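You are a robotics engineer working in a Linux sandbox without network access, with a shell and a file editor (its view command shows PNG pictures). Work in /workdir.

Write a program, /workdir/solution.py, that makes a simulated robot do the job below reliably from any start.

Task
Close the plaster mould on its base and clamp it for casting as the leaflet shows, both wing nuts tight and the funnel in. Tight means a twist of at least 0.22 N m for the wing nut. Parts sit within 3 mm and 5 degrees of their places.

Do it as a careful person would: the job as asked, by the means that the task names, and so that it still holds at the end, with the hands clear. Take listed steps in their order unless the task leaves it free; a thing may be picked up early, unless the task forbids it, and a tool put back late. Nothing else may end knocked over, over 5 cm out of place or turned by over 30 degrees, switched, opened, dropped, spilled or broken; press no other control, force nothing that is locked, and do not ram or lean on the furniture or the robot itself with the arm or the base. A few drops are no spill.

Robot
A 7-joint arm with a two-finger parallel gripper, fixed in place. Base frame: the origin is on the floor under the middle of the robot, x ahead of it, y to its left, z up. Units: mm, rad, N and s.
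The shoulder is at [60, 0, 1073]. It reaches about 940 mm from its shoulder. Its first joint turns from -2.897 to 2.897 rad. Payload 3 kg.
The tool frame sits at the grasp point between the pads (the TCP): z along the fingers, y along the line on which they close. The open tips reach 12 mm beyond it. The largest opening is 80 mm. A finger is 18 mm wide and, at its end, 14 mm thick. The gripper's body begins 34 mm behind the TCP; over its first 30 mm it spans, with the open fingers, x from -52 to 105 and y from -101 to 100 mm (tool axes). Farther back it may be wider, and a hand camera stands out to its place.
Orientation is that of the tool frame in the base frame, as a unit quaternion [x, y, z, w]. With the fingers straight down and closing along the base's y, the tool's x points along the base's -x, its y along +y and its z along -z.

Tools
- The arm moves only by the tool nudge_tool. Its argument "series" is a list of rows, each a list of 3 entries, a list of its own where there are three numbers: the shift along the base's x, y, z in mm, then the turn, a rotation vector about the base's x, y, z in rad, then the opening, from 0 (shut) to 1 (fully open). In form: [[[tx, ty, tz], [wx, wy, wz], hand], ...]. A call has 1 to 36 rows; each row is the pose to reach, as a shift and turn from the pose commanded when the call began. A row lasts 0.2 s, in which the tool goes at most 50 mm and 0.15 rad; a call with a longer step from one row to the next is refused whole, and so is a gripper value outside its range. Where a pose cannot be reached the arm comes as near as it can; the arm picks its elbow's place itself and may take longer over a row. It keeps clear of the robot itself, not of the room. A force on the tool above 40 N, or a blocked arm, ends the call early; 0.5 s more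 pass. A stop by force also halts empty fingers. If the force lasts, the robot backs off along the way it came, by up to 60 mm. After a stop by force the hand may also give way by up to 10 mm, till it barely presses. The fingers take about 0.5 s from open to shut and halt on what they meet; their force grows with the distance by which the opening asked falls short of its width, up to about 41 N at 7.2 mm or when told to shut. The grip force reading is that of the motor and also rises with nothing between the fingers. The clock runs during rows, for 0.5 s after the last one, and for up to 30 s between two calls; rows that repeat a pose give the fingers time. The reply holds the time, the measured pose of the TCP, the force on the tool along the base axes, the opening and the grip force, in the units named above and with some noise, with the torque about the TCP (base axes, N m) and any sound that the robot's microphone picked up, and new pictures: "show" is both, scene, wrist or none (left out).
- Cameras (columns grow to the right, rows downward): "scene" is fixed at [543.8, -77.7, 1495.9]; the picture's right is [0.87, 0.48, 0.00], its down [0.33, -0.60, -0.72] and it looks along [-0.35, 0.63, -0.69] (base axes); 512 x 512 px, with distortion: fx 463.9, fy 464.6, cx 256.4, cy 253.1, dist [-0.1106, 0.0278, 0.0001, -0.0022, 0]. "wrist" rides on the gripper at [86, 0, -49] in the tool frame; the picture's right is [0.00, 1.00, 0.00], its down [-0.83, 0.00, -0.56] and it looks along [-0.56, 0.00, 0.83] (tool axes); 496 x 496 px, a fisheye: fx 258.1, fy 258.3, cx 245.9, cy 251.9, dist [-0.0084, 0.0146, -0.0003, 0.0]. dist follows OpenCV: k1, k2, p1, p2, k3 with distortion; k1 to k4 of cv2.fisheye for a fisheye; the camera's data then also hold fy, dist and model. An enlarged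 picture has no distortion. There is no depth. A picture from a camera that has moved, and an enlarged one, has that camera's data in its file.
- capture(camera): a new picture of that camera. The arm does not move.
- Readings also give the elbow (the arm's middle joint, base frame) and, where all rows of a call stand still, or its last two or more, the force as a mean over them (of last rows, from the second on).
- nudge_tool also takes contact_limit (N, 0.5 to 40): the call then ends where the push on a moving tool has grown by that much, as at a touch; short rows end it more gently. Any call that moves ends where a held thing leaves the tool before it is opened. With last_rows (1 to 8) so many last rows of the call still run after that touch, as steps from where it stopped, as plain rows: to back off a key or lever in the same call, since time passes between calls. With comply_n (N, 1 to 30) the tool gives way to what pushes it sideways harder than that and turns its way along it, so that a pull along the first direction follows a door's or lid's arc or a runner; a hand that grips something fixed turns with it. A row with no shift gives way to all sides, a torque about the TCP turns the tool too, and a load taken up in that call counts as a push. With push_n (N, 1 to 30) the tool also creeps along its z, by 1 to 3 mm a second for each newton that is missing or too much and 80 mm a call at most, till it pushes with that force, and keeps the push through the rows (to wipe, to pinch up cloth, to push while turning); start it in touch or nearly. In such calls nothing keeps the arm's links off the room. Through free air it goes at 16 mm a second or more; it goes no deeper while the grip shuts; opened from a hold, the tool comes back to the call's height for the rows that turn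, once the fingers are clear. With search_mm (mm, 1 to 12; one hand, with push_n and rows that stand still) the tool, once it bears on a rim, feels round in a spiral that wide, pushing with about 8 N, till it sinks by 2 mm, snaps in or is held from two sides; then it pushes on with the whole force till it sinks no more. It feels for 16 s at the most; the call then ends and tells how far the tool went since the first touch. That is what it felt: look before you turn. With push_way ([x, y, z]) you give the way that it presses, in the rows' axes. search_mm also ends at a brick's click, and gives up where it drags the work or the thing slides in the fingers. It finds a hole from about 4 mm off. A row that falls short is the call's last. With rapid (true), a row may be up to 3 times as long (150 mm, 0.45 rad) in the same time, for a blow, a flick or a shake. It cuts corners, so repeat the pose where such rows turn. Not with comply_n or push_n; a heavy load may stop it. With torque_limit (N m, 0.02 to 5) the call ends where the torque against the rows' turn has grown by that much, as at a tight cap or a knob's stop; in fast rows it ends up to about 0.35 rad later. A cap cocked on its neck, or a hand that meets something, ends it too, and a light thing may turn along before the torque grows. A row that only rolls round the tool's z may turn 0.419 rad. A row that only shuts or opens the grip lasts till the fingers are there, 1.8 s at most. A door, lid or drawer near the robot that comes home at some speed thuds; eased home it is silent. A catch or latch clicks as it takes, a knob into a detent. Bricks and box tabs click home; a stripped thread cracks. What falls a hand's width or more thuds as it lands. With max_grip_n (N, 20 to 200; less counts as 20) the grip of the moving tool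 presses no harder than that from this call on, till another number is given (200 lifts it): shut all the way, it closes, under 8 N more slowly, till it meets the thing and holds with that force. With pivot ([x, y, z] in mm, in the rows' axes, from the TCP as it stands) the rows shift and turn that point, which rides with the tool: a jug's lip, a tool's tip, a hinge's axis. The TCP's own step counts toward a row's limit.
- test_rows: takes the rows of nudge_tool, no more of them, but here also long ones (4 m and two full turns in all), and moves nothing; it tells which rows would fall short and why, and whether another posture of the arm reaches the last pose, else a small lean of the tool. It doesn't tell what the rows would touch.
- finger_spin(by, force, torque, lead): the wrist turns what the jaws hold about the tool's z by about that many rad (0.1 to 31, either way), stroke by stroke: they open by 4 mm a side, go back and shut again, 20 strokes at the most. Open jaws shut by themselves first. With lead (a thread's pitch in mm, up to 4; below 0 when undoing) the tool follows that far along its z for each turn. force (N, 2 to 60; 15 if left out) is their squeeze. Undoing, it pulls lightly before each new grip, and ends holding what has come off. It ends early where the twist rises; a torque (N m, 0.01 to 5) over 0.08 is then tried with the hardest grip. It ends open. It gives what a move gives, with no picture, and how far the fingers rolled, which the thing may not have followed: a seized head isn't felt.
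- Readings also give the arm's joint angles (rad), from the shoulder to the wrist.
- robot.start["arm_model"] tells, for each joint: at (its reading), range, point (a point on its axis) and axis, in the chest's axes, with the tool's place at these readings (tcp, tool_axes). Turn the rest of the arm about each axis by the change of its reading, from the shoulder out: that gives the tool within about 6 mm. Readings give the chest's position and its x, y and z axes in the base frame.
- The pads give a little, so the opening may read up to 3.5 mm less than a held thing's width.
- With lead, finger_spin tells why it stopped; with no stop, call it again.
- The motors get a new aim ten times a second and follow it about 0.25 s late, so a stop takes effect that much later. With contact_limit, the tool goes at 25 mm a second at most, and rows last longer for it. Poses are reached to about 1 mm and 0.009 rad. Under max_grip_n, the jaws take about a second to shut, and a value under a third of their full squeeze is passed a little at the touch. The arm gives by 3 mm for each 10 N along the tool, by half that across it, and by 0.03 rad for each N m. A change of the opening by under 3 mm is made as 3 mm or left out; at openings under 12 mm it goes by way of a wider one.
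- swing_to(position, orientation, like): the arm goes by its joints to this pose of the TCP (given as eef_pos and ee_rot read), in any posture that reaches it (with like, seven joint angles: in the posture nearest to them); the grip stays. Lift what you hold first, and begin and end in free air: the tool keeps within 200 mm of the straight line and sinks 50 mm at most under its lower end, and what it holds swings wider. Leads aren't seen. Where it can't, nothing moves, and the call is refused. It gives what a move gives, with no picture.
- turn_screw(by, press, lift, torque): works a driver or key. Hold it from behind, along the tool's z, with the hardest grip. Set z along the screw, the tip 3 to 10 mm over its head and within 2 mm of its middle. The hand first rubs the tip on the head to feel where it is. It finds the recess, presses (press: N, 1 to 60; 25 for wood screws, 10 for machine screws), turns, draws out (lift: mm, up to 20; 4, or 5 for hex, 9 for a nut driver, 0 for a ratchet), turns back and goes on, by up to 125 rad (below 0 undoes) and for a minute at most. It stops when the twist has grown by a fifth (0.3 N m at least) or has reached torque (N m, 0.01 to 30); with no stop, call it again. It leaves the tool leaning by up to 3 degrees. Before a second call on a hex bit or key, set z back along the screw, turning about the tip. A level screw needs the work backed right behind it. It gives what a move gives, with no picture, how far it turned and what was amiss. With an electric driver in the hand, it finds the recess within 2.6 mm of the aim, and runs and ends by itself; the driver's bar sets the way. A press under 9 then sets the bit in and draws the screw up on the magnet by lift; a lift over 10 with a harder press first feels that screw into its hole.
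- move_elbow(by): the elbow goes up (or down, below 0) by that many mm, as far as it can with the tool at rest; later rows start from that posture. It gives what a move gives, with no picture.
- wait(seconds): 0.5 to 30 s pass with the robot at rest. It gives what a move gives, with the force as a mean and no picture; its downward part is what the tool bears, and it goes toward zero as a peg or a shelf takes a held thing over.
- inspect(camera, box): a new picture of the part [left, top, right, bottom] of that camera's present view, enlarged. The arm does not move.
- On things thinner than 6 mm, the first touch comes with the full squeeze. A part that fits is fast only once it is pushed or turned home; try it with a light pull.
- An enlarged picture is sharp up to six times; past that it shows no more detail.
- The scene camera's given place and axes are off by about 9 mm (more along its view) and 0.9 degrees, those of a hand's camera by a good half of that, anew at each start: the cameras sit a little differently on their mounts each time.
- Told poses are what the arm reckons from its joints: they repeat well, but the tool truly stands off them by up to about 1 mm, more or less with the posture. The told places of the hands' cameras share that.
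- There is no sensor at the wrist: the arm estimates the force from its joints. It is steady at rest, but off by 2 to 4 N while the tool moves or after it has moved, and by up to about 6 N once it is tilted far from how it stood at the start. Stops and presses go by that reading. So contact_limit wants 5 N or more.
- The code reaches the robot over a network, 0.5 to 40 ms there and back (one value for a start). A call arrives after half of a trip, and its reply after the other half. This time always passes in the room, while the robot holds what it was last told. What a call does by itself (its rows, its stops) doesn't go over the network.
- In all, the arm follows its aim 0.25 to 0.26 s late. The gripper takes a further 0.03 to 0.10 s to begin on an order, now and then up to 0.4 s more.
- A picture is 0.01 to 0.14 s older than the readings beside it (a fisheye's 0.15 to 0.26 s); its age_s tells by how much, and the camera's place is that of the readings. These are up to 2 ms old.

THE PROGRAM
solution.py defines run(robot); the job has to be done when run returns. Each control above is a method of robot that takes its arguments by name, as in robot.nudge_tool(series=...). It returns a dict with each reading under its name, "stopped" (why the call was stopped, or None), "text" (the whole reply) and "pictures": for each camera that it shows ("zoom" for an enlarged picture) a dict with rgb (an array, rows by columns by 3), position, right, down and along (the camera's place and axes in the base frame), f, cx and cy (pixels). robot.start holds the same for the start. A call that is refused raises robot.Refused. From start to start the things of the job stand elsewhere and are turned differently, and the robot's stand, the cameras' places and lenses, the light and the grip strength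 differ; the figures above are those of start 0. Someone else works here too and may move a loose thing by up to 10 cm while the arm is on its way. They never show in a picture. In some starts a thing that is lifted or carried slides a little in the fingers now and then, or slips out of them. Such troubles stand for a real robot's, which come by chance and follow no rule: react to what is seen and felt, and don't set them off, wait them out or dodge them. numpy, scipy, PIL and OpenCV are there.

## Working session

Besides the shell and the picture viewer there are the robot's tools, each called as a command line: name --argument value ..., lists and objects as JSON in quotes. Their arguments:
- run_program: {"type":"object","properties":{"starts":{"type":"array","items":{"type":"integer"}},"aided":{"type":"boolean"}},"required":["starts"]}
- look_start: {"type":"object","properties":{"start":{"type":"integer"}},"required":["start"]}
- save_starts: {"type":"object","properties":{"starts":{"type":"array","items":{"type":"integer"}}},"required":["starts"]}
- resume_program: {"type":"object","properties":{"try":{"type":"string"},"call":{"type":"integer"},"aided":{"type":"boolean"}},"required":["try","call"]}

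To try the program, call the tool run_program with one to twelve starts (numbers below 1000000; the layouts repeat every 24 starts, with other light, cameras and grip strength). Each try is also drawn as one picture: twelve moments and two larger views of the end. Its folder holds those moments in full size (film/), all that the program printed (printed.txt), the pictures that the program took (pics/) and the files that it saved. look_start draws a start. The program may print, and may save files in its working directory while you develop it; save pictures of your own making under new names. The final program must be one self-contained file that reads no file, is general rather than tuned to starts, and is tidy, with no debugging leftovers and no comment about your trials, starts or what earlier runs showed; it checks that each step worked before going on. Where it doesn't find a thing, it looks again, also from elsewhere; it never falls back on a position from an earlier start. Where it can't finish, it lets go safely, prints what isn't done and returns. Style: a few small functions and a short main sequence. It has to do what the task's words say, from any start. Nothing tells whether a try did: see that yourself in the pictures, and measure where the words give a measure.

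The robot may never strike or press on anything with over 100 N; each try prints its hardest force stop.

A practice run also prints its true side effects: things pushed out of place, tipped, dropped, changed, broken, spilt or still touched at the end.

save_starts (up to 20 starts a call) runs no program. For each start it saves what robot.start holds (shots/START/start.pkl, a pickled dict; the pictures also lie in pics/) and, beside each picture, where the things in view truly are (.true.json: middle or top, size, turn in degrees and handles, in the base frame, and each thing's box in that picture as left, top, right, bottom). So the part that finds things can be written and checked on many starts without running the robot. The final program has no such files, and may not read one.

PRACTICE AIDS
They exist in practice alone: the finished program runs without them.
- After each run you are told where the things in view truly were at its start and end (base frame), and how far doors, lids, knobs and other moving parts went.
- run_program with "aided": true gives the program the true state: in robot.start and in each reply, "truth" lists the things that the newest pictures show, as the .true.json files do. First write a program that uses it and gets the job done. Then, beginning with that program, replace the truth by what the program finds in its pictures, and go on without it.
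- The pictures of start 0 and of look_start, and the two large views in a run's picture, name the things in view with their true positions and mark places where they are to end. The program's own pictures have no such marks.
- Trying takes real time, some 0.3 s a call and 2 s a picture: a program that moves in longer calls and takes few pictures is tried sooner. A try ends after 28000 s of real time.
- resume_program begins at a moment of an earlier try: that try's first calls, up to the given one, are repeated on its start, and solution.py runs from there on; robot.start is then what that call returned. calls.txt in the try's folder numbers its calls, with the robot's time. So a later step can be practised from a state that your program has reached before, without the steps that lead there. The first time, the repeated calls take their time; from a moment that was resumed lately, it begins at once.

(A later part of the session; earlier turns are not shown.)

```bash
cd /workdir && ls && wc -l src/*.py && cat build.sh && cat src/a_geom.py src/b_parts.py
```

```text
C1.npy
base_dev.py
build.sh
calls.py
devlog.py
dims.py
dv.py
e1.py
mkres.py
mont.py
off.py
pics
replay.py
res.py
runs
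seg.sh
shots
shots.sh
solution.py
src
start0
summ.py
t1.py
t10.py
t11.py
t12.py
t2.py
t3.py
t4.py
t5.py
t6.py
t7.py
t8.py
t9.py
v
x1.py
  167 src/a_geom.py
   96 src/b_parts.py
   61 src/c_search.py
  134 src/c_view.py
   76 src/d_arm.py
  196 src/e_cell.py
  302 src/f_steps.py
    9 src/z_main.py
 1041 total
#!/bin/bash
# build.sh [dev [extra.py]]
cd /workdir
cat src/a_geom.py src/b_parts.py src/c_view.py src/c_search.py src/d_*.py src/e_*.py $(ls src/[f-y]_*.py 2>/dev/null) src/z_main.py > solution.py
if [ "$1" = dev ]; then cat devlog.py $2 >> solution.py; fi
python3 -c "exec(open('solution.py').read())" && wc -l solution.py
"""Closes the plaster mould on its base and clamps it, in the order of the leaflet.

Every part has a small solid model. Its edges are matched with those in the pictures, on the
table, in the fingers and on the mould, and each step is checked before the next one begins.
Units are mm, rad and N; a pose is a 4 x 4 matrix.
"""
from collections import namedtuple
from functools import lru_cache
from itertools import islice, product

import cv2
import numpy as np
from numpy.linalg import inv, norm
from scipy import fft
from scipy.spatial.transform import Rotation

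DEG = np.pi / 180


class Trouble(Exception):
    """A step did not work."""


# ---------------------------------------------------------------- poses

def pose(x=0.0, y=0.0, z=0.0, rx=0.0, ry=0.0, rz=0.0):
    T = np.eye(4)
    T[:3, :3] = Rotation.from_rotvec([rx, ry, rz]).as_matrix()
    T[:3, 3] = x, y, z
    return T


def apply(T, points):
    return np.asarray(points, float) @ T[:3, :3].T + T[:3, 3]


def turn_of(T):
    return Rotation.from_matrix(T[:3, :3]).as_rotvec()


def heading(T):
    return np.arctan2(T[1, 0], T[0, 0])


def apart(A, B):
    """The distance (mm) and the angle (degrees) between two poses."""
    return norm(A[:3, 3] - B[:3, 3]), norm(turn_of(A @ inv(B))) / DEG


def unit(v):
    return v / np.maximum(norm(v, axis=-1, keepdims=True), 1e-9)


# ---------------------------------------------------------------- solid models

def line(a, b):
    """Points along a straight edge, each with its direction."""
    a, b = np.array(a, float), np.array(b, float)
    n = max(2, int(norm(b - a) / (2 + norm(b - a) / 60)))
    points = a + (np.arange(n)[:, None] + 0.5) / n * (b - a)
    return np.hstack([points, np.tile(unit(b - a), (n, 1))])


class Prism:
    """A convex outline of (u, z) corners, drawn out along a level axis: y if u is x, or x if u is y."""

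    def __init__(self, corners, span, along=1):
        self.corners, self.span, self.along = np.array(corners, float), span, along
        inward = unit(np.roll(self.corners, -1, 0) - self.corners)[:, ::-1] * [-1, 1]
        self.inward = inward * np.sign(inward[0] @ (self.corners.mean(0) - self.corners[0]))
        self.offset = (self.inward * self.corners).sum(1)

    def depth(self, P):
        depth = np.minimum(P[..., self.along] - self.span[0], self.span[1] - P[..., self.along])
        for (a, b), offset in zip(self.inward, self.offset):
            depth = np.minimum(depth, a * P[..., 1 - self.along] + b * P[..., 2] - offset)
        return depth

    def creases(self):
        near, far = (np.insert(self.corners, self.along, end, axis=1) for end in self.span)
        return np.vstack([line(a, b) for a, b in (*zip(near, far), *zip(near, np.roll(near, 1, 0)),
                                                  *zip(far, np.roll(far, 1, 0)))])

    def outline(self, eye):
        return []


def box(x, y, z):
    return Prism([(x[0], z[0]), (x[1], z[0]), (x[1], z[1]), (x[0], z[1])], sorted(y))


class Round:
    """A body of revolution about an upright axis; its profile is a list of (z, radius)."""

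    def __init__(self, *profile, x=0.0):
        self.z, self.r = np.array(profile, float).T
        self.x = x

    def depth(self, P):
        side = np.interp(P[..., 2], self.z, self.r) - np.hypot(P[..., 0] - self.x, P[..., 1])
        return np.minimum(side, np.minimum(P[..., 2] - self.z[0], self.z[-1] - P[..., 2]))

    def creases(self):
        a = [np.linspace(0, 2 * np.pi, int(16 + 2 * r), endpoint=False) + 0.04 for r in self.r]
        return np.vstack([np.c_[self.x + r * np.cos(t), r * np.sin(t), z + 0 * t, -np.sin(t), np.cos(t), 0 * t]
                          for z, r, t in zip(self.z, self.r, a)])

    def outline(self, eye):
        lines, away = [], np.hypot(eye[0] - self.x, eye[1])
        for z0, r0, z1, r1 in zip(self.z, self.r, self.z[1:], self.r[1:]):
            cos = (r0 + (eye[2] - z0) * (r1 - r0) / max(z1 - z0, 1e-6)) / max(away, 1e-6)
            if z1 - z0 > 3 and abs(cos) < 0.95:
                for t in np.arctan2(eye[1], eye[0] - self.x) + np.array([1, -1]) * np.arccos(cos):
                    lines.append(line(*[[self.x + r * np.cos(t), r * np.sin(t), z] for z, r in ((z0, r0), (z1, r1))]))
        return lines


class Shape:
    """Solids less holes, with the edges that a picture can show."""

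    def __init__(self, solids, holes=(), drawn=()):
        self.solids, self.holes = solids, holes
        edges = np.vstack([s.creases() for s in (*solids, *holes)])
        u = unit(np.cross(edges[:, 3:], [0.48, 0.6, 0.64]))
        v = np.cross(edges[:, 3:], u)
        share = np.mean([self.depth(edges[:, :3] + 0.4 * (np.cos(t) * u + np.sin(t) * v)) > 0
                         for t in np.arange(36) * 10 * DEG], axis=0)
        self.creases = np.vstack([edges[(abs(share - 0.5) > 0.07) & (abs(share - 0.5) < 0.42)], *drawn])
        self.skin = np.vstack([edges] + [e for s in solids for eye in np.eye(3)[:2] * 1e4 for e in s.outline(eye)])[:, :3]
        self.skin = self.skin[self.depth(self.skin) > -0.1]
        self.low, self.high = self.skin.min(0), self.skin.max(0)
        cloud = np.random.default_rng(0).uniform(self.low, self.high, (1500, 3))
        self.core = cloud[self.depth(cloud) > 1][:150]

    def depth(self, P):
        """How far inside the points lie; below 0 outside."""
        inside = np.max([s.depth(P) for s in self.solids], axis=0)
        return np.min([inside] + [-h.depth(P) for h in self.holes], axis=0)

    def depth_of_box(self, P):
        return np.minimum(P - self.low, self.high - P).min(-1)

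    def edges(self, eye):
        return np.vstack([self.creases] + [e for s in self.solids for e in s.outline(eye)])

    def hides(self, eye, points, slack=0.0):
        """Which of the points it hides from the eye."""
        ray = eye - points
        ray = np.where(abs(ray) < 1e-6, 1e-6, ray)
        ends = np.sort([(self.low - slack - 0.5 - points) / ray, (self.high + slack + 0.5 - points) / ray], axis=0)
        first, last = np.maximum(ends[0].max(1), 0), np.minimum(ends[1].min(1), 1)
        hidden = first < last
        t = first[hidden, None] + (last - first)[hidden, None] * np.linspace(0.02, 1, 40) ** 1.5
        hidden[hidden] = (self.depth(points[hidden, None] + t[..., None] * ray[hidden, None]) > 0.2 - slack).any(1)
        return hidden


def gap(a, where_a, b, where_b):
    """About how far apart two shapes are, 30 at the most; below 0 where they overlap."""
    least = 30.0
    for one, other, T in ((a, b, inv(where_b) @ where_a), (b, a, inv(where_a) @ where_b)):
        if other.depth_of_box(apply(T, (one.low + one.high) / 2)) < -norm(one.high - one.low) / 2 - least:
            break
        P = apply(T, one.skin)
        P = P[other.depth_of_box(P) > -least]
        least = min(least, -other.depth(P).max(initial=-least))
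    return least


# ---------------------------------------------------------------- the parts, each standing on z = 0

def bore(radius, height, x=0.0):
    return Round((-1, radius), (0, radius), (height, radius), (height + 1, radius), x=x)


TABLE, SLAB, STUD_X, SHOULDER_Z, STUD_TOP = 750, 18, 78, 125, 152
STUD = (-3, 7), (0, 7), (SHOULDER_Z, 7), (SHOULDER_Z + 0.01, 3.9), (STUD_TOP - 1, 3.9), (STUD_TOP, 2.9)
CAVITY = (19.51, 21), (34, 26.4), (48, 27.7), (64, 24.5), (80, 15), (90, 11.5), (100, 13)
PARTING = (0, 24.6), (19.5, 24.6), *CAVITY, (100.01, 28.75), (105, 29.75)
WING = (8, 2.4), (18.6, 9), (20, 20), (17.6, 23), (12.9, 23), (8, 12)

BASE = Shape([box((-100, 100), (-85, 85), (-SLAB, -1.8)), Round((-3, 6), (0, 6), (5.5, 6), (7, 4.5)),
              Round(*STUD, x=-STUD_X), Round(*STUD, x=STUD_X)])
PLUG = Shape([Round((0, 24), (18, 24), (18.01, 15), (21, 13))])
HALF = Shape([box((-52, 52), (0, 42), (0, 105))], [Round((-1, 24.6), *PARTING, (106, 29.75))],
             [line((s * r0, 0, z0), (s * r1, 0, z1)) for (z0, r0), (z1, r1) in zip(PARTING, PARTING[1:]) for s in (1, -1)])
YOKE = Shape([box((-8, 8), (-51.5, 51.5), (0, 47))],
             [box((-9, 9), (-42.5, 42.5), (-1, 33)), Prism([(-46, -1), (46, -1), (42.5, 9), (-42.5, 9)], (-9, 9), 0)],
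             [line((x, a * s, za), (x, b * s, zb)) for x in (-8, 8) for s in (1, -1)
              for a, za, b, zb in ((0, 33, 42.5, 33), (42.5, 33, 42.5, 9))])
COLLAR = Shape([Round((0, 26.5), (1.5, 28), (24.5, 28), (26, 26.5))], [bore(12.4, 26)])
BAR = Shape([box((-95, 95), (-19, 19), (0, 16))], [bore(4.75, 16, -STUD_X), bore(10, 16), bore(4.75, 16, STUD_X)])
NUT = Shape([Round((0, 9), (11, 9), (12, 8))] + [Prism(np.multiply(WING, (s, 1)), (-2, 2)) for s in (1, -1)],
            [bore(4.25, 12)])
FUNNEL = Shape([Round((-24, 8), (-0.01, 9.4), (0, 14), (2.8, 14), (2.81, 9.25), (28, 28), (40, 28))],
               [Round((4, 6.3), (28, 25.3), (40, 25.3), (41, 25.3))])
REST = Shape([box((-80, 80), (-22, 22), (0, 30))])
LEAFLET = Shape([Prism([(-97, 0), (96, 0), (53, 265)], (-210, 210), 0)], [],
                [line((x0, 150 * up0 - 97, 265 * up0), (x1, 150 * up1 - 97, 265 * up1)) for x0, up0, x1, up1 in (
                    (-201, 0.325, 201, 0.325), (-201, 0.615, 201, 0.615), (84, 0.05, 165, 0.05), (84, 0.275, 165, 0.275),
                    (84, 0.05, 84, 0.275), (165, 0.05, 165, 0.275))])


@lru_cache
def fingers(opening):
    """Both fingers in the tool's axes."""
    return Shape([Prism([(s * (opening / 2 + y), z) for y, z in outline], (-half, half), 0) for s in (1, -1)
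                  for half, outline in ((9, ((0, 12), (14, 12), (14, -6), (0, -6))),
                                        (10.5, ((1, -6), (15, -6), (27, -24), (27, -34), (10, -34))))])


def pads(opening):
    """The dark faces of the fingers, as the hand camera sees them."""
    return Shape([box((-9.6, 8.4), (s * (opening / 2 + 0.1), s * (opening / 2 + 9.5)), (-4.85, 10.55)) for s in (1, -1)])


PALM = Shape([box((-22, 22), (-102, 102), (-50, -34)), box((-30, 30), (-104, 104), (-105, -50)),
              box((-43, 43), (-90, 90), (-150, -100)), box((-55, 55), (-55, 55), (-290, -150)),
              box((-53, -28), (-18, 18), (-86, -44))])
CAMERA = Shape([box((72, 106), (-14, 14), (-76, -40)), box((25, 85), (-6, 6), (-96, -60))])
DOWN = pose(rx=np.pi)


def tool_at(point, towards, pitch=0.0):
    """Fingers down at a point, the camera's side turned to a heading; a pitch below 0 lowers the camera."""
    return pose(*point, rz=towards) @ DOWN @ pose(ry=pitch)


Grip = namedtuple("Grip", "tool width opening cost lean", defaults=[0])
Kind = namedtuple("Kind", "name shape colour turns grips rough_grips", defaults=[[], []])


def grips(width, play, points, headings, pitches=(0, 12, -12, 24, -24, 36, -36), cost=0.0):
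    """Ways to hold a part; a pitched hand is raised so that its fingertips come no lower."""
    return [Grip(pose(z=9 * abs(np.sin(p * DEG)) + 12 * np.cos(p * DEG) - 12) @ tool_at(point, h * DEG, p * DEG),
                 width, width + 2 * play, cost + abs(p) / 8 + i / 2)
            for i, point in enumerate(points) for h in headings for p in pitches]


def leaning(plain):
    """The grips, and the same with the hand leant sideways to reach farther; the part follows as the jaws shut."""
    return plain + [grip._replace(opening=78, cost=grip.cost + abs(lean) / 3, lean=lean * DEG)
                    for grip in plain for lean in (9, -9, 18, -18, 26, -26)]


# Colours are ranges of hue (degrees), saturation and brightness (the table's is 1).
WHITE, SLATE = ((-180, 180), (0, 0.22), (0.3, 9)), ((-180, 180), (0, 0.35), (0, 0.68))
RED, BLUE = ((-20, 15), (0.3, 1), (0.1, 9)), ((-175, -115), (0.25, 1), (0.05, 9))
WOOD, BRASS = ((10, 50), (0.24, 0.75), (0.1, 9)), ((18, 65), (0.5, 1), (0.1, 9))
ROUND = range(0, 360, 15)

base = Kind("base", BASE, SLATE, np.arange(0, 180, 3))
leaflet = Kind("leaflet", LEAFLET, WHITE, np.arange(-30, 31, 1.5))
rest = Kind("rest", REST, WOOD, np.arange(0, 180, 3))
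plug = Kind("plug", PLUG, WHITE, np.zeros(1), grips(48, 5, [(0, 0, 14.5)], ROUND))
half = Kind("mould half", HALF, WHITE, np.arange(0, 360, 5), grips(34, 9, [(0, 25, 99)], (0, 180), (0,)),
            leaning(grips(42, 10, [(23, 21, 87), (-23, 21, 87)], (0, 180), cost=6)))
yoke = Kind("yoke", YOKE, RED, np.arange(0, 180, 5), grips(16, 6, [(0, 33, 47), (0, -33, 47)], (90, 270)))
collar = Kind("collar", COLLAR, WHITE, np.zeros(1), grips(56, 5, [(0, 0, 19.5)], ROUND))
bar = Kind("bar", BAR, WOOD, np.arange(0, 180, 2.5), grips(38, 4, [(x, 0, 14.5) for x in (0, 24, -24, 45, -45, 62, -62, 78, -78)], (0, 180)))
nut = Kind("wing nut", NUT, BRASS, np.arange(0, 180, 10), grips(40, 5, [(0, 0, 21)], (90, 270), (0,)),
           grips(40, 5, [(0, 0, 21)], (90, 270)) + grips(18, 4, [(0, 0, 14)], (0, 180)))
funnel = Kind("funnel", FUNNEL, BLUE, np.zeros(1), grips(56, 5, [(0, 0, 38)], ROUND))
```

```bash
cd /workdir && cat src/c_view.py src/c_search.py
```

```text
# ---------------------------------------------------------------- pictures

class View:
    """A picture, its camera's pose, and the bodies known to be in the way, each as (shape, pose)."""

    def __init__(self, picture, camera, white, tool=None, opening=0):
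        self.data, self.camera, self.tool, self.clear_side = picture, camera, tool, np.array([0, 0, 1])
        self.blockers = self.hand = [] if tool is None else [(fingers(round(opening)), tool)]
        if tool is not None:
            self.clear_side = np.cross(*apply(inv(camera) @ tool, [(22, 50, -32), (22, -50, -32)]))
        self.image = (picture["rgb"] / white).astype(np.float32)
        grain = self.image - cv2.GaussianBlur(self.image, (0, 0), 1.5)
        self.grain = float(np.clip(np.percentile(abs(grain[::3, ::3]), 45), 0.5, 3))

    def pixels(self, P):
        """Pixels of points given in the camera's axes."""
        return project(self.data, P)

    def sample(self, image, pixels):
        x, y = np.moveaxis(pixels.astype(np.float32), -1, 0)
        return cv2.remap(image, x, y, cv2.INTER_LINEAR, borderMode=cv2.BORDER_REPLICATE)

    def shows(self, P):
        size = np.array(self.image.shape[1::-1])
        inside = (abs(self.pixels(P) - size / 2) < size / 2 - 4).all(-1)
        return inside & (P[..., 2] > 0.4 * norm(P, axis=-1)) & (P @ self.clear_side > 0)

    def tinted(self, colour):
        """1 where the picture has this colour."""
        hue, saturation, value = np.moveaxis(cv2.cvtColor(cv2.blur(self.image, (3, 3)), cv2.COLOR_RGB2HSV), -1, 0)
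        values = (hue + 180) % 360 - 180, saturation, value / np.percentile(value[::4, ::4], 90)
        return np.all([(low <= v) & (v <= high) for v, (low, high) in zip(values, colour)], axis=0).astype(np.float32)

    def uncovered(self, points, T):
        """Those of the points, at the pose T in the camera's axes, that nothing else hides."""
        points = points[self.shows(apply(T, points[:, :3]))]
        for other, where in self.blockers:
            to_other = inv(where) @ self.camera
            points = points[~other.hides(to_other[:3, 3], apply(to_other @ T, points[:, :3]), slack=0.8)]
        return points

    def visible_edges(self, shape, T):
        eye = inv(T)[:3, 3]
        edges = self.uncovered(shape.edges(eye), T)
        return edges[~shape.hides(eye, edges[:, :3])]

    def match(self, edges, T, reach):
        """For each edge point: the picture's edge near it, the normal, mm per pixel, and how clear it is."""
        P = apply(T, edges[:, :3])
        at = self.pixels(P)
        along = self.pixels(P + edges[:, 3:] @ T[:3, :3].T) - at
        normal = unit(along)[:, ::-1] * [1, -1]
        across = unit(np.cross(P, edges[:, 3:] @ T[:3, :3].T))
        scale = 1 / np.maximum(abs(((self.pixels(P + across) - at) * normal).sum(1)), 1e-3)
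        span = np.clip(reach / scale, 1.5, 60)
        steps = np.arange(-int(span.max()) - 5, int(span.max()) + 6)
        strip = np.mean([self.sample(self.image, (at + k * along)[:, None] + steps[:, None] * normal[:, None])
                         for k in np.linspace(-1.2, 1.2, 7)], axis=0)
        slope = strip[:, 5:-3] - strip[:, 3:-5]
        sharp = np.minimum(norm(slope, axis=2), norm(slope - (strip[:, 8:] - strip[:, 6:-2]
                                                              + strip[:, 2:-6] - strip[:, :-8]) / 2, axis=2))
        slope, steps = norm(slope, axis=2), steps[5:-5]
        left, mid, right = slope[:, :-2], slope[:, 1:-1], slope[:, 2:]
        clear = sharp[:, 1:-1] ** 2 / (sharp[:, 1:-1] ** 2 + (5 * self.grain) ** 2) * ((mid >= left) & (mid > right))
        merit = clear * (1 + 0.1 * np.log1p(mid)) * np.maximum(1 - (steps / (span[:, None] + 1)) ** 2, 0)
        i = np.arange(len(P)), merit.argmax(1)
        shift = steps[i[1]] + (right[i] - left[i]) / np.maximum(2 * (2 * mid[i] - left[i] - right[i]), 1e-3) * (merit[i] > 0)
        return at + shift[:, None] * normal, normal, scale, clear[i] * (merit[i] > 0)


def colour_cast(picture):
    """The colour that the light and the camera give to the white table."""
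    pixels = picture["rgb"].reshape(-1, 3)
    pixels = pixels[pixels.max(1) < 252]
    low, high = np.percentile(pixels.sum(1), (65, 90))
    white = np.median(pixels[(pixels.sum(1) >= low) & (pixels.sum(1) <= high)], axis=0)
    return white / white.mean()


def told_pose(picture):
    axes = Rotation.from_matrix(np.c_[picture["right"], picture["down"], picture["along"]])
    return pose(*picture["position"], *axes.as_rotvec())


def project(camera, P):
    x, y, z = np.moveaxis(P, -1, 0)
    k = camera.get("dist", np.zeros(5))
    if camera.get("model") == "fisheye":
        r = np.maximum(np.hypot(x, y), 1e-9)
        t = np.arctan2(r, z)
        gain = t * np.polyval([k[3], k[2], k[1], k[0], 1], t * t) / r
        a, b = x * gain, y * gain
    else:
        x, y = x / np.maximum(z, 1), y / np.maximum(z, 1)
        r2 = x * x + y * y
        gain = np.polyval([k[4], k[1], k[0], 1], np.minimum(r2, 2))
        a = x * gain + 2 * k[2] * x * y + k[3] * (r2 + 2 * x * x)
        b = y * gain + 2 * k[3] * x * y + k[2] * (r2 + 2 * y * y)
    return np.stack([camera["f"] * a + camera["cx"], camera.get("fy", camera["f"]) * b + camera["cy"]], -1)


def fit(links, spread, reaches=(6, 4, 3, 2, 1.2, 0.8)):
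    """Finds the numbers x that lay the models' edges on those of the pictures.

    A link is (view, shape, function of x that gives the shape's pose in the camera's axes);
    spread tells how far from 0 each number is expected. Returns x and the share of edges found.
    """
    spread = np.array(spread, float)
    x, support = np.zeros(len(spread)), 0.0
    for reach in reaches:
        terms = []
        for view, shape, where in links:
            edges = view.visible_edges(shape, where(x))
            if len(edges) > 5:
                terms.append((view, where, edges[:, :3], *view.match(edges, where(x), reach)))
        if not terms:
            return x, 0.0
        scale, clear = (np.concatenate([t[i] for t in terms]) for i in (5, 6))

        def misses(x):
            return np.concatenate([((view.pixels(apply(where(x), P)) - at) * normal).sum(1)
                                   for view, where, P, at, normal, *_ in terms]) * scale

        J = np.array([misses(x + 1e-3 * s) - misses(x) for s in np.diag(spread)]).T / 1e-3
        start, step = misses(x), np.zeros(len(x))
        for width in (1.0, 0.6, 0.4, 0.3, 0.25):
            miss = start + J @ step
            weight = clear / (1 + (miss / (width * reach + 0.3 * scale)) ** 2) ** 2 / (0.3 * reach + 0.3 + scale) ** 2
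            step -= np.linalg.solve(J.T * weight @ J + np.eye(len(x)), J.T * weight @ miss + x / spread + step)
        x = x + step * spread
        support = np.mean(clear * np.exp(-((start + J @ step) / (0.4 + 0.7 * scale)) ** 2))
    return x, support


def edge_field(view, tint, plane, grid):
    """The picture's edges as if they lay in a plane: strength up to 1, and the direction doubled."""
    P = apply(inv(view.camera) @ plane, grid)
    at = view.pixels(P)
    flat = cv2.GaussianBlur(view.sample(view.image, at), (0, 0), 0.8)
    slope = cv2.Sobel(flat, -1, 1, 0, scale=1 / 8) + 1j * cv2.Sobel(flat, -1, 0, 1, scale=1 / 8)
    field = (slope ** 2).sum(2)
    field /= cv2.dilate(abs(field), np.ones((5, 5))) + (1.2 * view.grain) ** 2
    field *= view.shows(P) * cv2.dilate(view.sample(tint, at), np.ones((5, 5)))
    field = np.dstack([field.real, field.imag])
    return cv2.GaussianBlur(field, (0, 0), 1.0) - cv2.GaussianBlur(field, (0, 0), 3.0)


def search(views, kind, centre, reach, shape_at=np.eye(4)):
    """Yields poses round a centre, within reach (x, y), those first where the level edges fit the pictures best."""
    level = np.hstack([apply(shape_at, kind.shape.creases[:, :3]), kind.shape.creases[:, 3:] @ shape_at[:3, :3].T])
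    level, tints = level[abs(level[:, 5]) < 0.2], [view.tinted(kind.colour) for view in views]
    cell = np.clip(np.sqrt(norm(kind.shape.high - kind.shape.low)) / 6, 1.2, 4)
    rim = int(norm(level[:, :2], axis=1).max() / cell) + 2
    nx, ny = (int(r / cell) for r in reach)
    grid = np.dstack(np.meshgrid(np.arange(-nx - rim, nx + rim + 1), np.arange(-ny - rim, ny + rim + 1), [0])) * cell
    size = [cv2.getOptimalDFTSize(n) for n in grid.shape[:2]]
    layers, scores, turns = [], [], kind.turns * DEG
    while len(level):
        top = level[:, 2] > level[:, 2].max() - 3.1
        if top.sum() > 12:
            plane = centre @ pose(z=level[top, 2].mean())
            field = sum(edge_field(view, tint, plane, grid) for view, tint in zip(views, tints))
            layers.append((level[top], fft.fft2(field[..., 0] + 1j * field[..., 1], size)))
        level = level[~top]
    for turn in turns:
        total = 0
        for edges, spectrum in layers:
            stencil = np.zeros(size, np.complex64)
            x, y = np.rint(apply(pose(rz=turn), edges[:, :3])[:, :2] / cell).astype(int).T + rim
            np.add.at(stencil, (y, x), -((edges[:, 3] + 1j * edges[:, 4]) * np.exp(1j * turn)) ** 2)
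            total = total + spectrum * fft.fft2(stencil).conj()
        scores.append(fft.ifft2(total).real[:2 * ny + 1, :2 * nx + 1])
    scores = np.array(scores)
    for _ in range(300):
        k, i, j = np.unravel_index(scores.argmax(), scores.shape)
        yield centre @ pose((j - nx) * cell, (i - ny) * cell, rz=turns[k]) @ shape_at
        scores[np.cos(turns - turns[k]) > 0.96, max(i - 3, 0):i + 4, max(j - 3, 0):j + 4] -= 1e3


LEVEL = 4, 4, 0.01, 1e-4, 1e-4, 0.08


def refine(views, kind, guess, spread=LEVEL, reaches=(5, 3, 2, 1.2)):
    """Fits a pose near a guess; returns it with a score, from 0 to 1, for its edges and its colour."""
    x, support = fit([(v, kind.shape, lambda x, v=v: inv(v.camera) @ guess @ pose(*x)) for v in views], spread, reaches)
    found, tints, seen = guess @ pose(*x), [0.0], 0
    for view in views:
        T = inv(view.camera) @ found
        core = view.uncovered(kind.shape.core, T)
        seen += len(view.visible_edges(kind.shape, T))
        if len(core):
            tints.extend(view.sample(view.tinted(kind.colour), view.pixels(apply(T, core))[None])[0])
    return found, support * min(1, 1.4 * np.mean(tints)) * min(1, 6 * seen / len(kind.shape.creases))
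```

```bash
cd /workdir && cat src/d_arm.py src/e_cell.py
```

```text
# ---------------------------------------------------------------- the arm

class Arm:
    def __init__(self, robot):
        self.robot = robot
        self.note(robot.start)
        self.aim, self.opening = self.pose, min(robot.start["gripper_width"], 80)
        self.shoulder = np.add(robot.start["chest position"], robot.start["arm_model"]["point"][1])

    def note(self, reply):
        self.reply, self.width = reply, reply["gripper_width"]
        self.pose = pose(*reply["eef_pos"], *Rotation.from_quat(reply["ee_rot"]).as_rotvec())

    def posture(self, T):
        """For a pose of the tool: the reach to spare, and the wrist's twist from 'camera towards the elbow'."""
        flange = T[:3, 3] - 207 * T[:3, 2]
        x, y, z = (self.shoulder - flange) @ T[:3, :3]
        span = np.hypot(np.hypot(x, y) - 88, z)
        rise = np.sqrt(max(360 ** 2 - span ** 2 / 4, 0))
        x, y, _ = ((self.shoulder - flange) / 2 + [0, 0, rise]) @ T[:3, :3]
        return 712 - span, (np.arctan2(y, x) + 135 * DEG) % (2 * np.pi) - 135 * DEG

    def strain(self, T):
        """0 for an easy pose, more near the limits of reach and twist, infinite beyond them."""
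        spare, twist = self.posture(T)
        slack = 151 - abs(twist / DEG - 45)
        return np.inf if min(spare, slack) < 0 else max(0, 3 - spare / 8) + max(0, 3 - slack / 5)

    def within_reach(self, T):
        """The pose, drawn in towards the shoulder if need be."""
        return pose(*unit((self.shoulder - T[:3, 3]) * [1, 1, 0]) * 1.2 * max(0, 4 - self.posture(T)[0])) @ T

    def path(self, start, end, step=40, turn_step=0.13):
        """Poses along a straight line, turning the way that the wrist allows."""
        def bearing(T):
            return np.arctan2(*(T[:2, 3] - self.shoulder[:2])[::-1]) + self.posture(T)[1]
        swing = bearing(end) - bearing(start)
        swing += turn_of(pose(rz=-swing) @ end @ inv(start))[2]
        lean, shift = turn_of(pose(rz=-swing) @ end @ inv(start)), end[:3, 3] - start[:3, 3]
        n = int(max(norm(shift) / step, (abs(swing) + norm(lean)) / turn_step)) + 1
        return [pose(*start[:3, 3] + s * shift, rz=s * swing) @ pose(0, 0, 0, *s * lean) @ pose(0, 0, 0, *turn_of(start))
                for s in np.arange(1, n + 1) / n]

    def rows(self, poses):
        return [[(T[:3, 3] - self.aim[:3, 3]).tolist(), turn_of(T @ inv(self.aim)).tolist(), float(self.opening) / 80]
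                for T in poses]

    def follow(self, poses, **limits):
        """Moves through the poses; tells whether it got to the last one."""
        for i in range(0, len(poses), 36):
            self.note(self.robot.nudge_tool(series=self.rows(poses[i:i + 36]), **limits))
            self.aim = self.pose if self.reply["stopped"] else poses[i:i + 36][-1]
            if self.reply["stopped"]:
                return False
        return True

    def move(self, target, step=40, **limits):
        return self.follow(self.path(self.aim, target, step) + [target], **limits)

    def go(self, target, step=10, **limits):
        """A short, exact move: it makes up for how far the tool now stands off its aim."""
        return self.move(target @ inv(self.pose) @ self.aim, step, **limits)

    def rise(self, height, step=20):
        return self.move(self.within_reach(pose(z=height) @ self.aim), step)

    def roll(self, angle, sink, step, **limits):
        """Turns about the tool's own axis, clockwise from above."""
        return self.follow([self.aim @ pose(z=s * sink, rz=s * angle)
                            for s in np.linspace(0, 1, int(abs(angle) / step) + 2)[1:]], **limits)

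    def jaws(self, opening):
        self.opening = opening
        self.follow([self.aim] * 3)


# ---------------------------------------------------------------- what is where

SURE = 0.45
CLOSE = 3, 3, 1, 0.003, 0.003, 0.06
ROUGH = 8, 8, 8, 0.01, 0.01, 0.08


class Thing:
    """A part that has been found. Its place is its pose on its carrier, or on the table if there is none."""

    def __init__(self, kind, where):
        self.kind, self.carrier, self.place, self.step = kind, None, where, None

    @property
    def pose(self):
        return self.carrier.pose @ self.place if self.carrier else self.place

    def put(self, where, carrier=None):
        self.carrier, self.place = carrier, inv(carrier.pose) @ where if carrier else where

    def corners(self):
        low, high = self.kind.shape.low, self.kind.shape.high
        return apply(self.pose, [np.where([i & 1, i & 2, i & 4], high, low) for i in range(8)])


class Cell:
    """The arm, its camera and the things round it."""

    def __init__(self, robot):
        self.robot, self.arm, self.lens = robot, Arm(robot), robot.start["pictures"]["wrist"]
        self.mount = self.told_mount = inv(self.arm.pose) @ told_pose(self.lens)
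        self.things, self.base, self.white = [], None, None

    def all(self, kind):
        return [thing for thing in self.things if thing.kind is kind]

    def bodies(self, *skipped):
        return [(thing.kind.shape, thing.pose) for thing in self.things if thing not in skipped]

    def look(self, points=None):
        """A picture from the hand; enlarged to the points, if they are given."""
        if points is None:
            picture = self.robot.capture(camera="wrist")["pictures"]["wrist"]
        else:
            pixels = np.clip(project(self.lens, apply(inv(self.arm.pose @ self.mount), points)), 60, 440)
            middle, size = (pixels.max(0) + pixels.min(0)) / 2, np.clip(np.ptp(pixels, axis=0).max() / 2 + 12, 42, 130)
            middle = np.clip(middle, size + 20, 476 - size)
            picture = self.robot.inspect(camera="wrist", box=[int(n) for n in (*middle - size, *middle + size)])
            picture = picture["pictures"]["zoom"]
        tool = told_pose(picture) @ inv(self.told_mount)
        tool[:3, 3] = self.arm.pose[:3, 3]
        self.arm.pose = tool
        self.white = colour_cast(picture) if self.base is None else self.white
        return View(picture, tool @ self.mount, self.white, tool, self.arm.width)

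    def seeing(self, views, *skipped):
        for view in views:
            view.blockers = view.hand + self.bodies(*skipped)
        return views

    def spot(self, views, kind, centre, reach, skipped=(), spread=LEVEL, least=SURE):
        """The pose of a part of this kind that stands near the centre, or None."""
        others = self.bodies(*skipped)
        guesses = (T for T in search(views, kind, centre, reach)
                   if all(np.mean(shape.depth(apply(inv(where) @ T, kind.shape.core)) > 1) < 0.04 for shape, where in others))
        fits = [refine(self.seeing(views, *skipped), kind, T, spread) for T in islice(guesses, 8)]
        found, score = max(fits, key=lambda f: f[1], default=(None, 0))
        return found if score > least else None

    def measure(self, views, thing, spread=CLOSE):
        """Corrects the pose of a thing that has hardly moved; tells whether the pictures bear it out."""
        found, score = refine(self.seeing(views, thing), thing.kind, levelled(thing.pose), spread, (7, 5, 3, 2, 1.2, 0.8))
        if score > SURE:
            thing.put(found, thing.carrier)
        return score > SURE

    def room(self, tool, opening, skipped=(), load=()):
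        """The least gap between the hand, with its load, and anything else."""
        hand = [(PALM, tool), (CAMERA, tool)] + [(shape, tool @ held) for shape, held in load]
        above_table = min(apply(T, shape.skin)[:, 2].min() for shape, T in hand) - TABLE
        hand.append((fingers(round(opening)), pose(z=5) @ tool))
        return min([above_table] + [gap(*part, *body) for part in hand for body in self.bodies(*skipped)])

    def held(self):
        return [thing for thing in self.things if thing.carrier is self.arm]

    def travel(self, target):
        """Goes across to the target, rising on the way as far as it takes to leave room."""
        arm, held = self.arm, self.held()
        load, opening = [(thing.kind.shape, thing.place) for thing in held], max(arm.width, arm.opening)
        height, step = (arm.aim[2, 3], 30) if held else (max(arm.aim[2, 3], target[2, 3]), 40)

        def lifted(T):
            return arm.within_reach(pose(z=height - T[2, 3]) @ T)

        poses = [arm.aim]
        for T in arm.path(arm.aim, target, step - 8):
            while height < TABLE + 380 and self.room(lifted(T), opening, held, load) < 12:
                height += 15
            for corner in lifted(poses[-1]), lifted(T):
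                if max(apart(poses[-1], corner)) > 0.01:
                    poses += arm.path(poses[-1], corner, step, 0.14)
        if not arm.follow(poses[1:] + arm.path(poses[-1], target, step) + [target]):
            raise Trouble(f"the arm was stopped on its way ({arm.reply['stopped']})")


# ---------------------------------------------------------------- finding things

STOCK = (leaflet, 1), (bar, 1), (rest, 1), (half, 2), (yoke, 2), (collar, 1), (plug, 1), (funnel, 1), (nut, 2)
LOOKOUTS = [tool_at((x, y, z), towards * DEG) for x, y, z, towards in (
    (0, -30, 300, -90), (-250, -40, 280, -90), (250, -40, 280, -90), (-150, 70, 290, 180), (150, 70, 290, 0),
    (-200, 60, 240, -90), (200, 60, 240, -90), (0, 40, 260, 0), (-200, -90, 220, 0), (200, -90, 220, 180))]


def level_pose(point, towards):
    return pose(point[0], point[1], TABLE + SLAB, rz=towards)


def levelled(T):
    return pose(*T[:3, 3], rz=heading(T))


def find_base(cell):
    """Looks for the base in the scene picture and from above; its y axis is to point away from the robot."""
    arm, scene = cell.arm, cell.robot.start["pictures"]["scene"]

    def facing(T):
        return level_pose(T[:, 3], heading(T) + np.pi * (T[:2, 1] @ (T[:2, 3] - arm.shoulder[:2]) < 0))

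    guess = cell.spot([View(scene, told_pose(scene), colour_cast(scene))], base, level_pose(arm.shoulder, 0), (900, 900), (), ROUGH, 0.2)
    around = [level_pose(arm.shoulder, turn * DEG) @ pose(y=560) for turn in (-45, -90, 0, -135)]
    arm.rise(max(0, TABLE + 310 - arm.pose[2, 3]))
    for centre in around if guess is None else [facing(guess)] + around:
        cell.travel(centre @ LOOKOUTS[0])
        found = cell.spot([cell.look()], base, centre, (280, 250), (), ROUGH)
        if found is not None:
            cell.base = Thing(base, facing(found))
            cell.things.append(cell.base)
            return
    raise Trouble("the base was not found")


def calibrate(cell):
    """Finds how the camera sits on the hand, from the finger pads and from the base seen from four sides."""
    cell.arm.jaws(40)
    pad_view, pad_shape, views = cell.look(apply(cell.arm.pose, [[0, -34, 3], [0, 34, 3]])), pads(40), []
    pad_view.blockers = []
    cell.arm.opening = 20
    for towards, pitch in (-150, 10), (-90, -20), (0, 15), (80, 0):
        cell.travel(cell.base.pose @ tool_at((0, 0, 60), towards * DEG, pitch * DEG) @ pose(50, 0, -165))
        views.append(cell.look(cell.base.corners()))
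    x, _ = fit([(pad_view, pad_shape, lambda x: inv(pose(*x) @ cell.mount))], [5] * 3, (12, 8, 5, 3, 2, 1))
    mount, slab = pose(*x) @ cell.mount, cell.base.pose
    spread = [2, 2, 2, 0.01, 0.01, 0.01, 6, 6, 2, 0.02, 0.01] + [0.4, 0.4, 0.4, 0.001, 0.001, 0.001] * len(views)
    for reaches in (14, 10, 7, 5, 3, 2, 1.2), (2, 1.2, 0.8, 0.6):
        links = [(pad_view, pad_shape, lambda x: inv(mount @ pose(*x[:6])) @ pose(*mount[:3, 3] * x[10]))]
        for i, view in enumerate(views):
            view.camera = view.tool @ mount
            links.append((view, BASE, lambda x, tool=view.tool, i=11 + 6 * i: inv(
                tool @ pose(*x[i:i + 6]) @ mount @ pose(*x[:6])) @ slab @ pose(*x[6:9], rz=x[9])))
        x, support = fit(links, spread, reaches)
        mount, slab = mount @ pose(*x[:6]), slab @ pose(*x[6:9], rz=x[9])
    cell.mount = mount
    cell.base.put(slab)
    return support > SURE


def ground(cell, kind):
    """Where a part of this kind is set out: the centre and the reach of a search, and what it stands on."""
    table = levelled(cell.base.pose) @ pose(z=-SLAB)
    if kind in (nut, funnel):
        return cell.all(rest)[0].pose @ pose(z=30), (80, 16), cell.all(rest)
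    return (table @ pose(y=320), (130, 100), []) if kind is leaflet else (table, (420, 260), [])


def survey(cell):
    """Looks from more and more places till every part is found."""
    views = []
    for lookout in LOOKOUTS:
        if cell.arm.strain(cell.base.pose @ lookout) < np.inf:
            cell.travel(cell.base.pose @ lookout)
            views.append(cell.look())
        if len(views) < 3:
            continue
        for kind, count in STOCK:
            while len(cell.all(kind)) < count and (kind not in (nut, funnel) or cell.all(rest)):
                found = cell.spot(views, kind, *ground(cell, kind), least=0.35 if kind is leaflet else SURE)
                if found is None:
                    break
                cell.things.append(Thing(kind, found))
        missing = [kind.name for kind, count in STOCK if len(cell.all(kind)) < count]
        if not missing:
            return
    raise Trouble("not found: " + ", ".join(missing))
```

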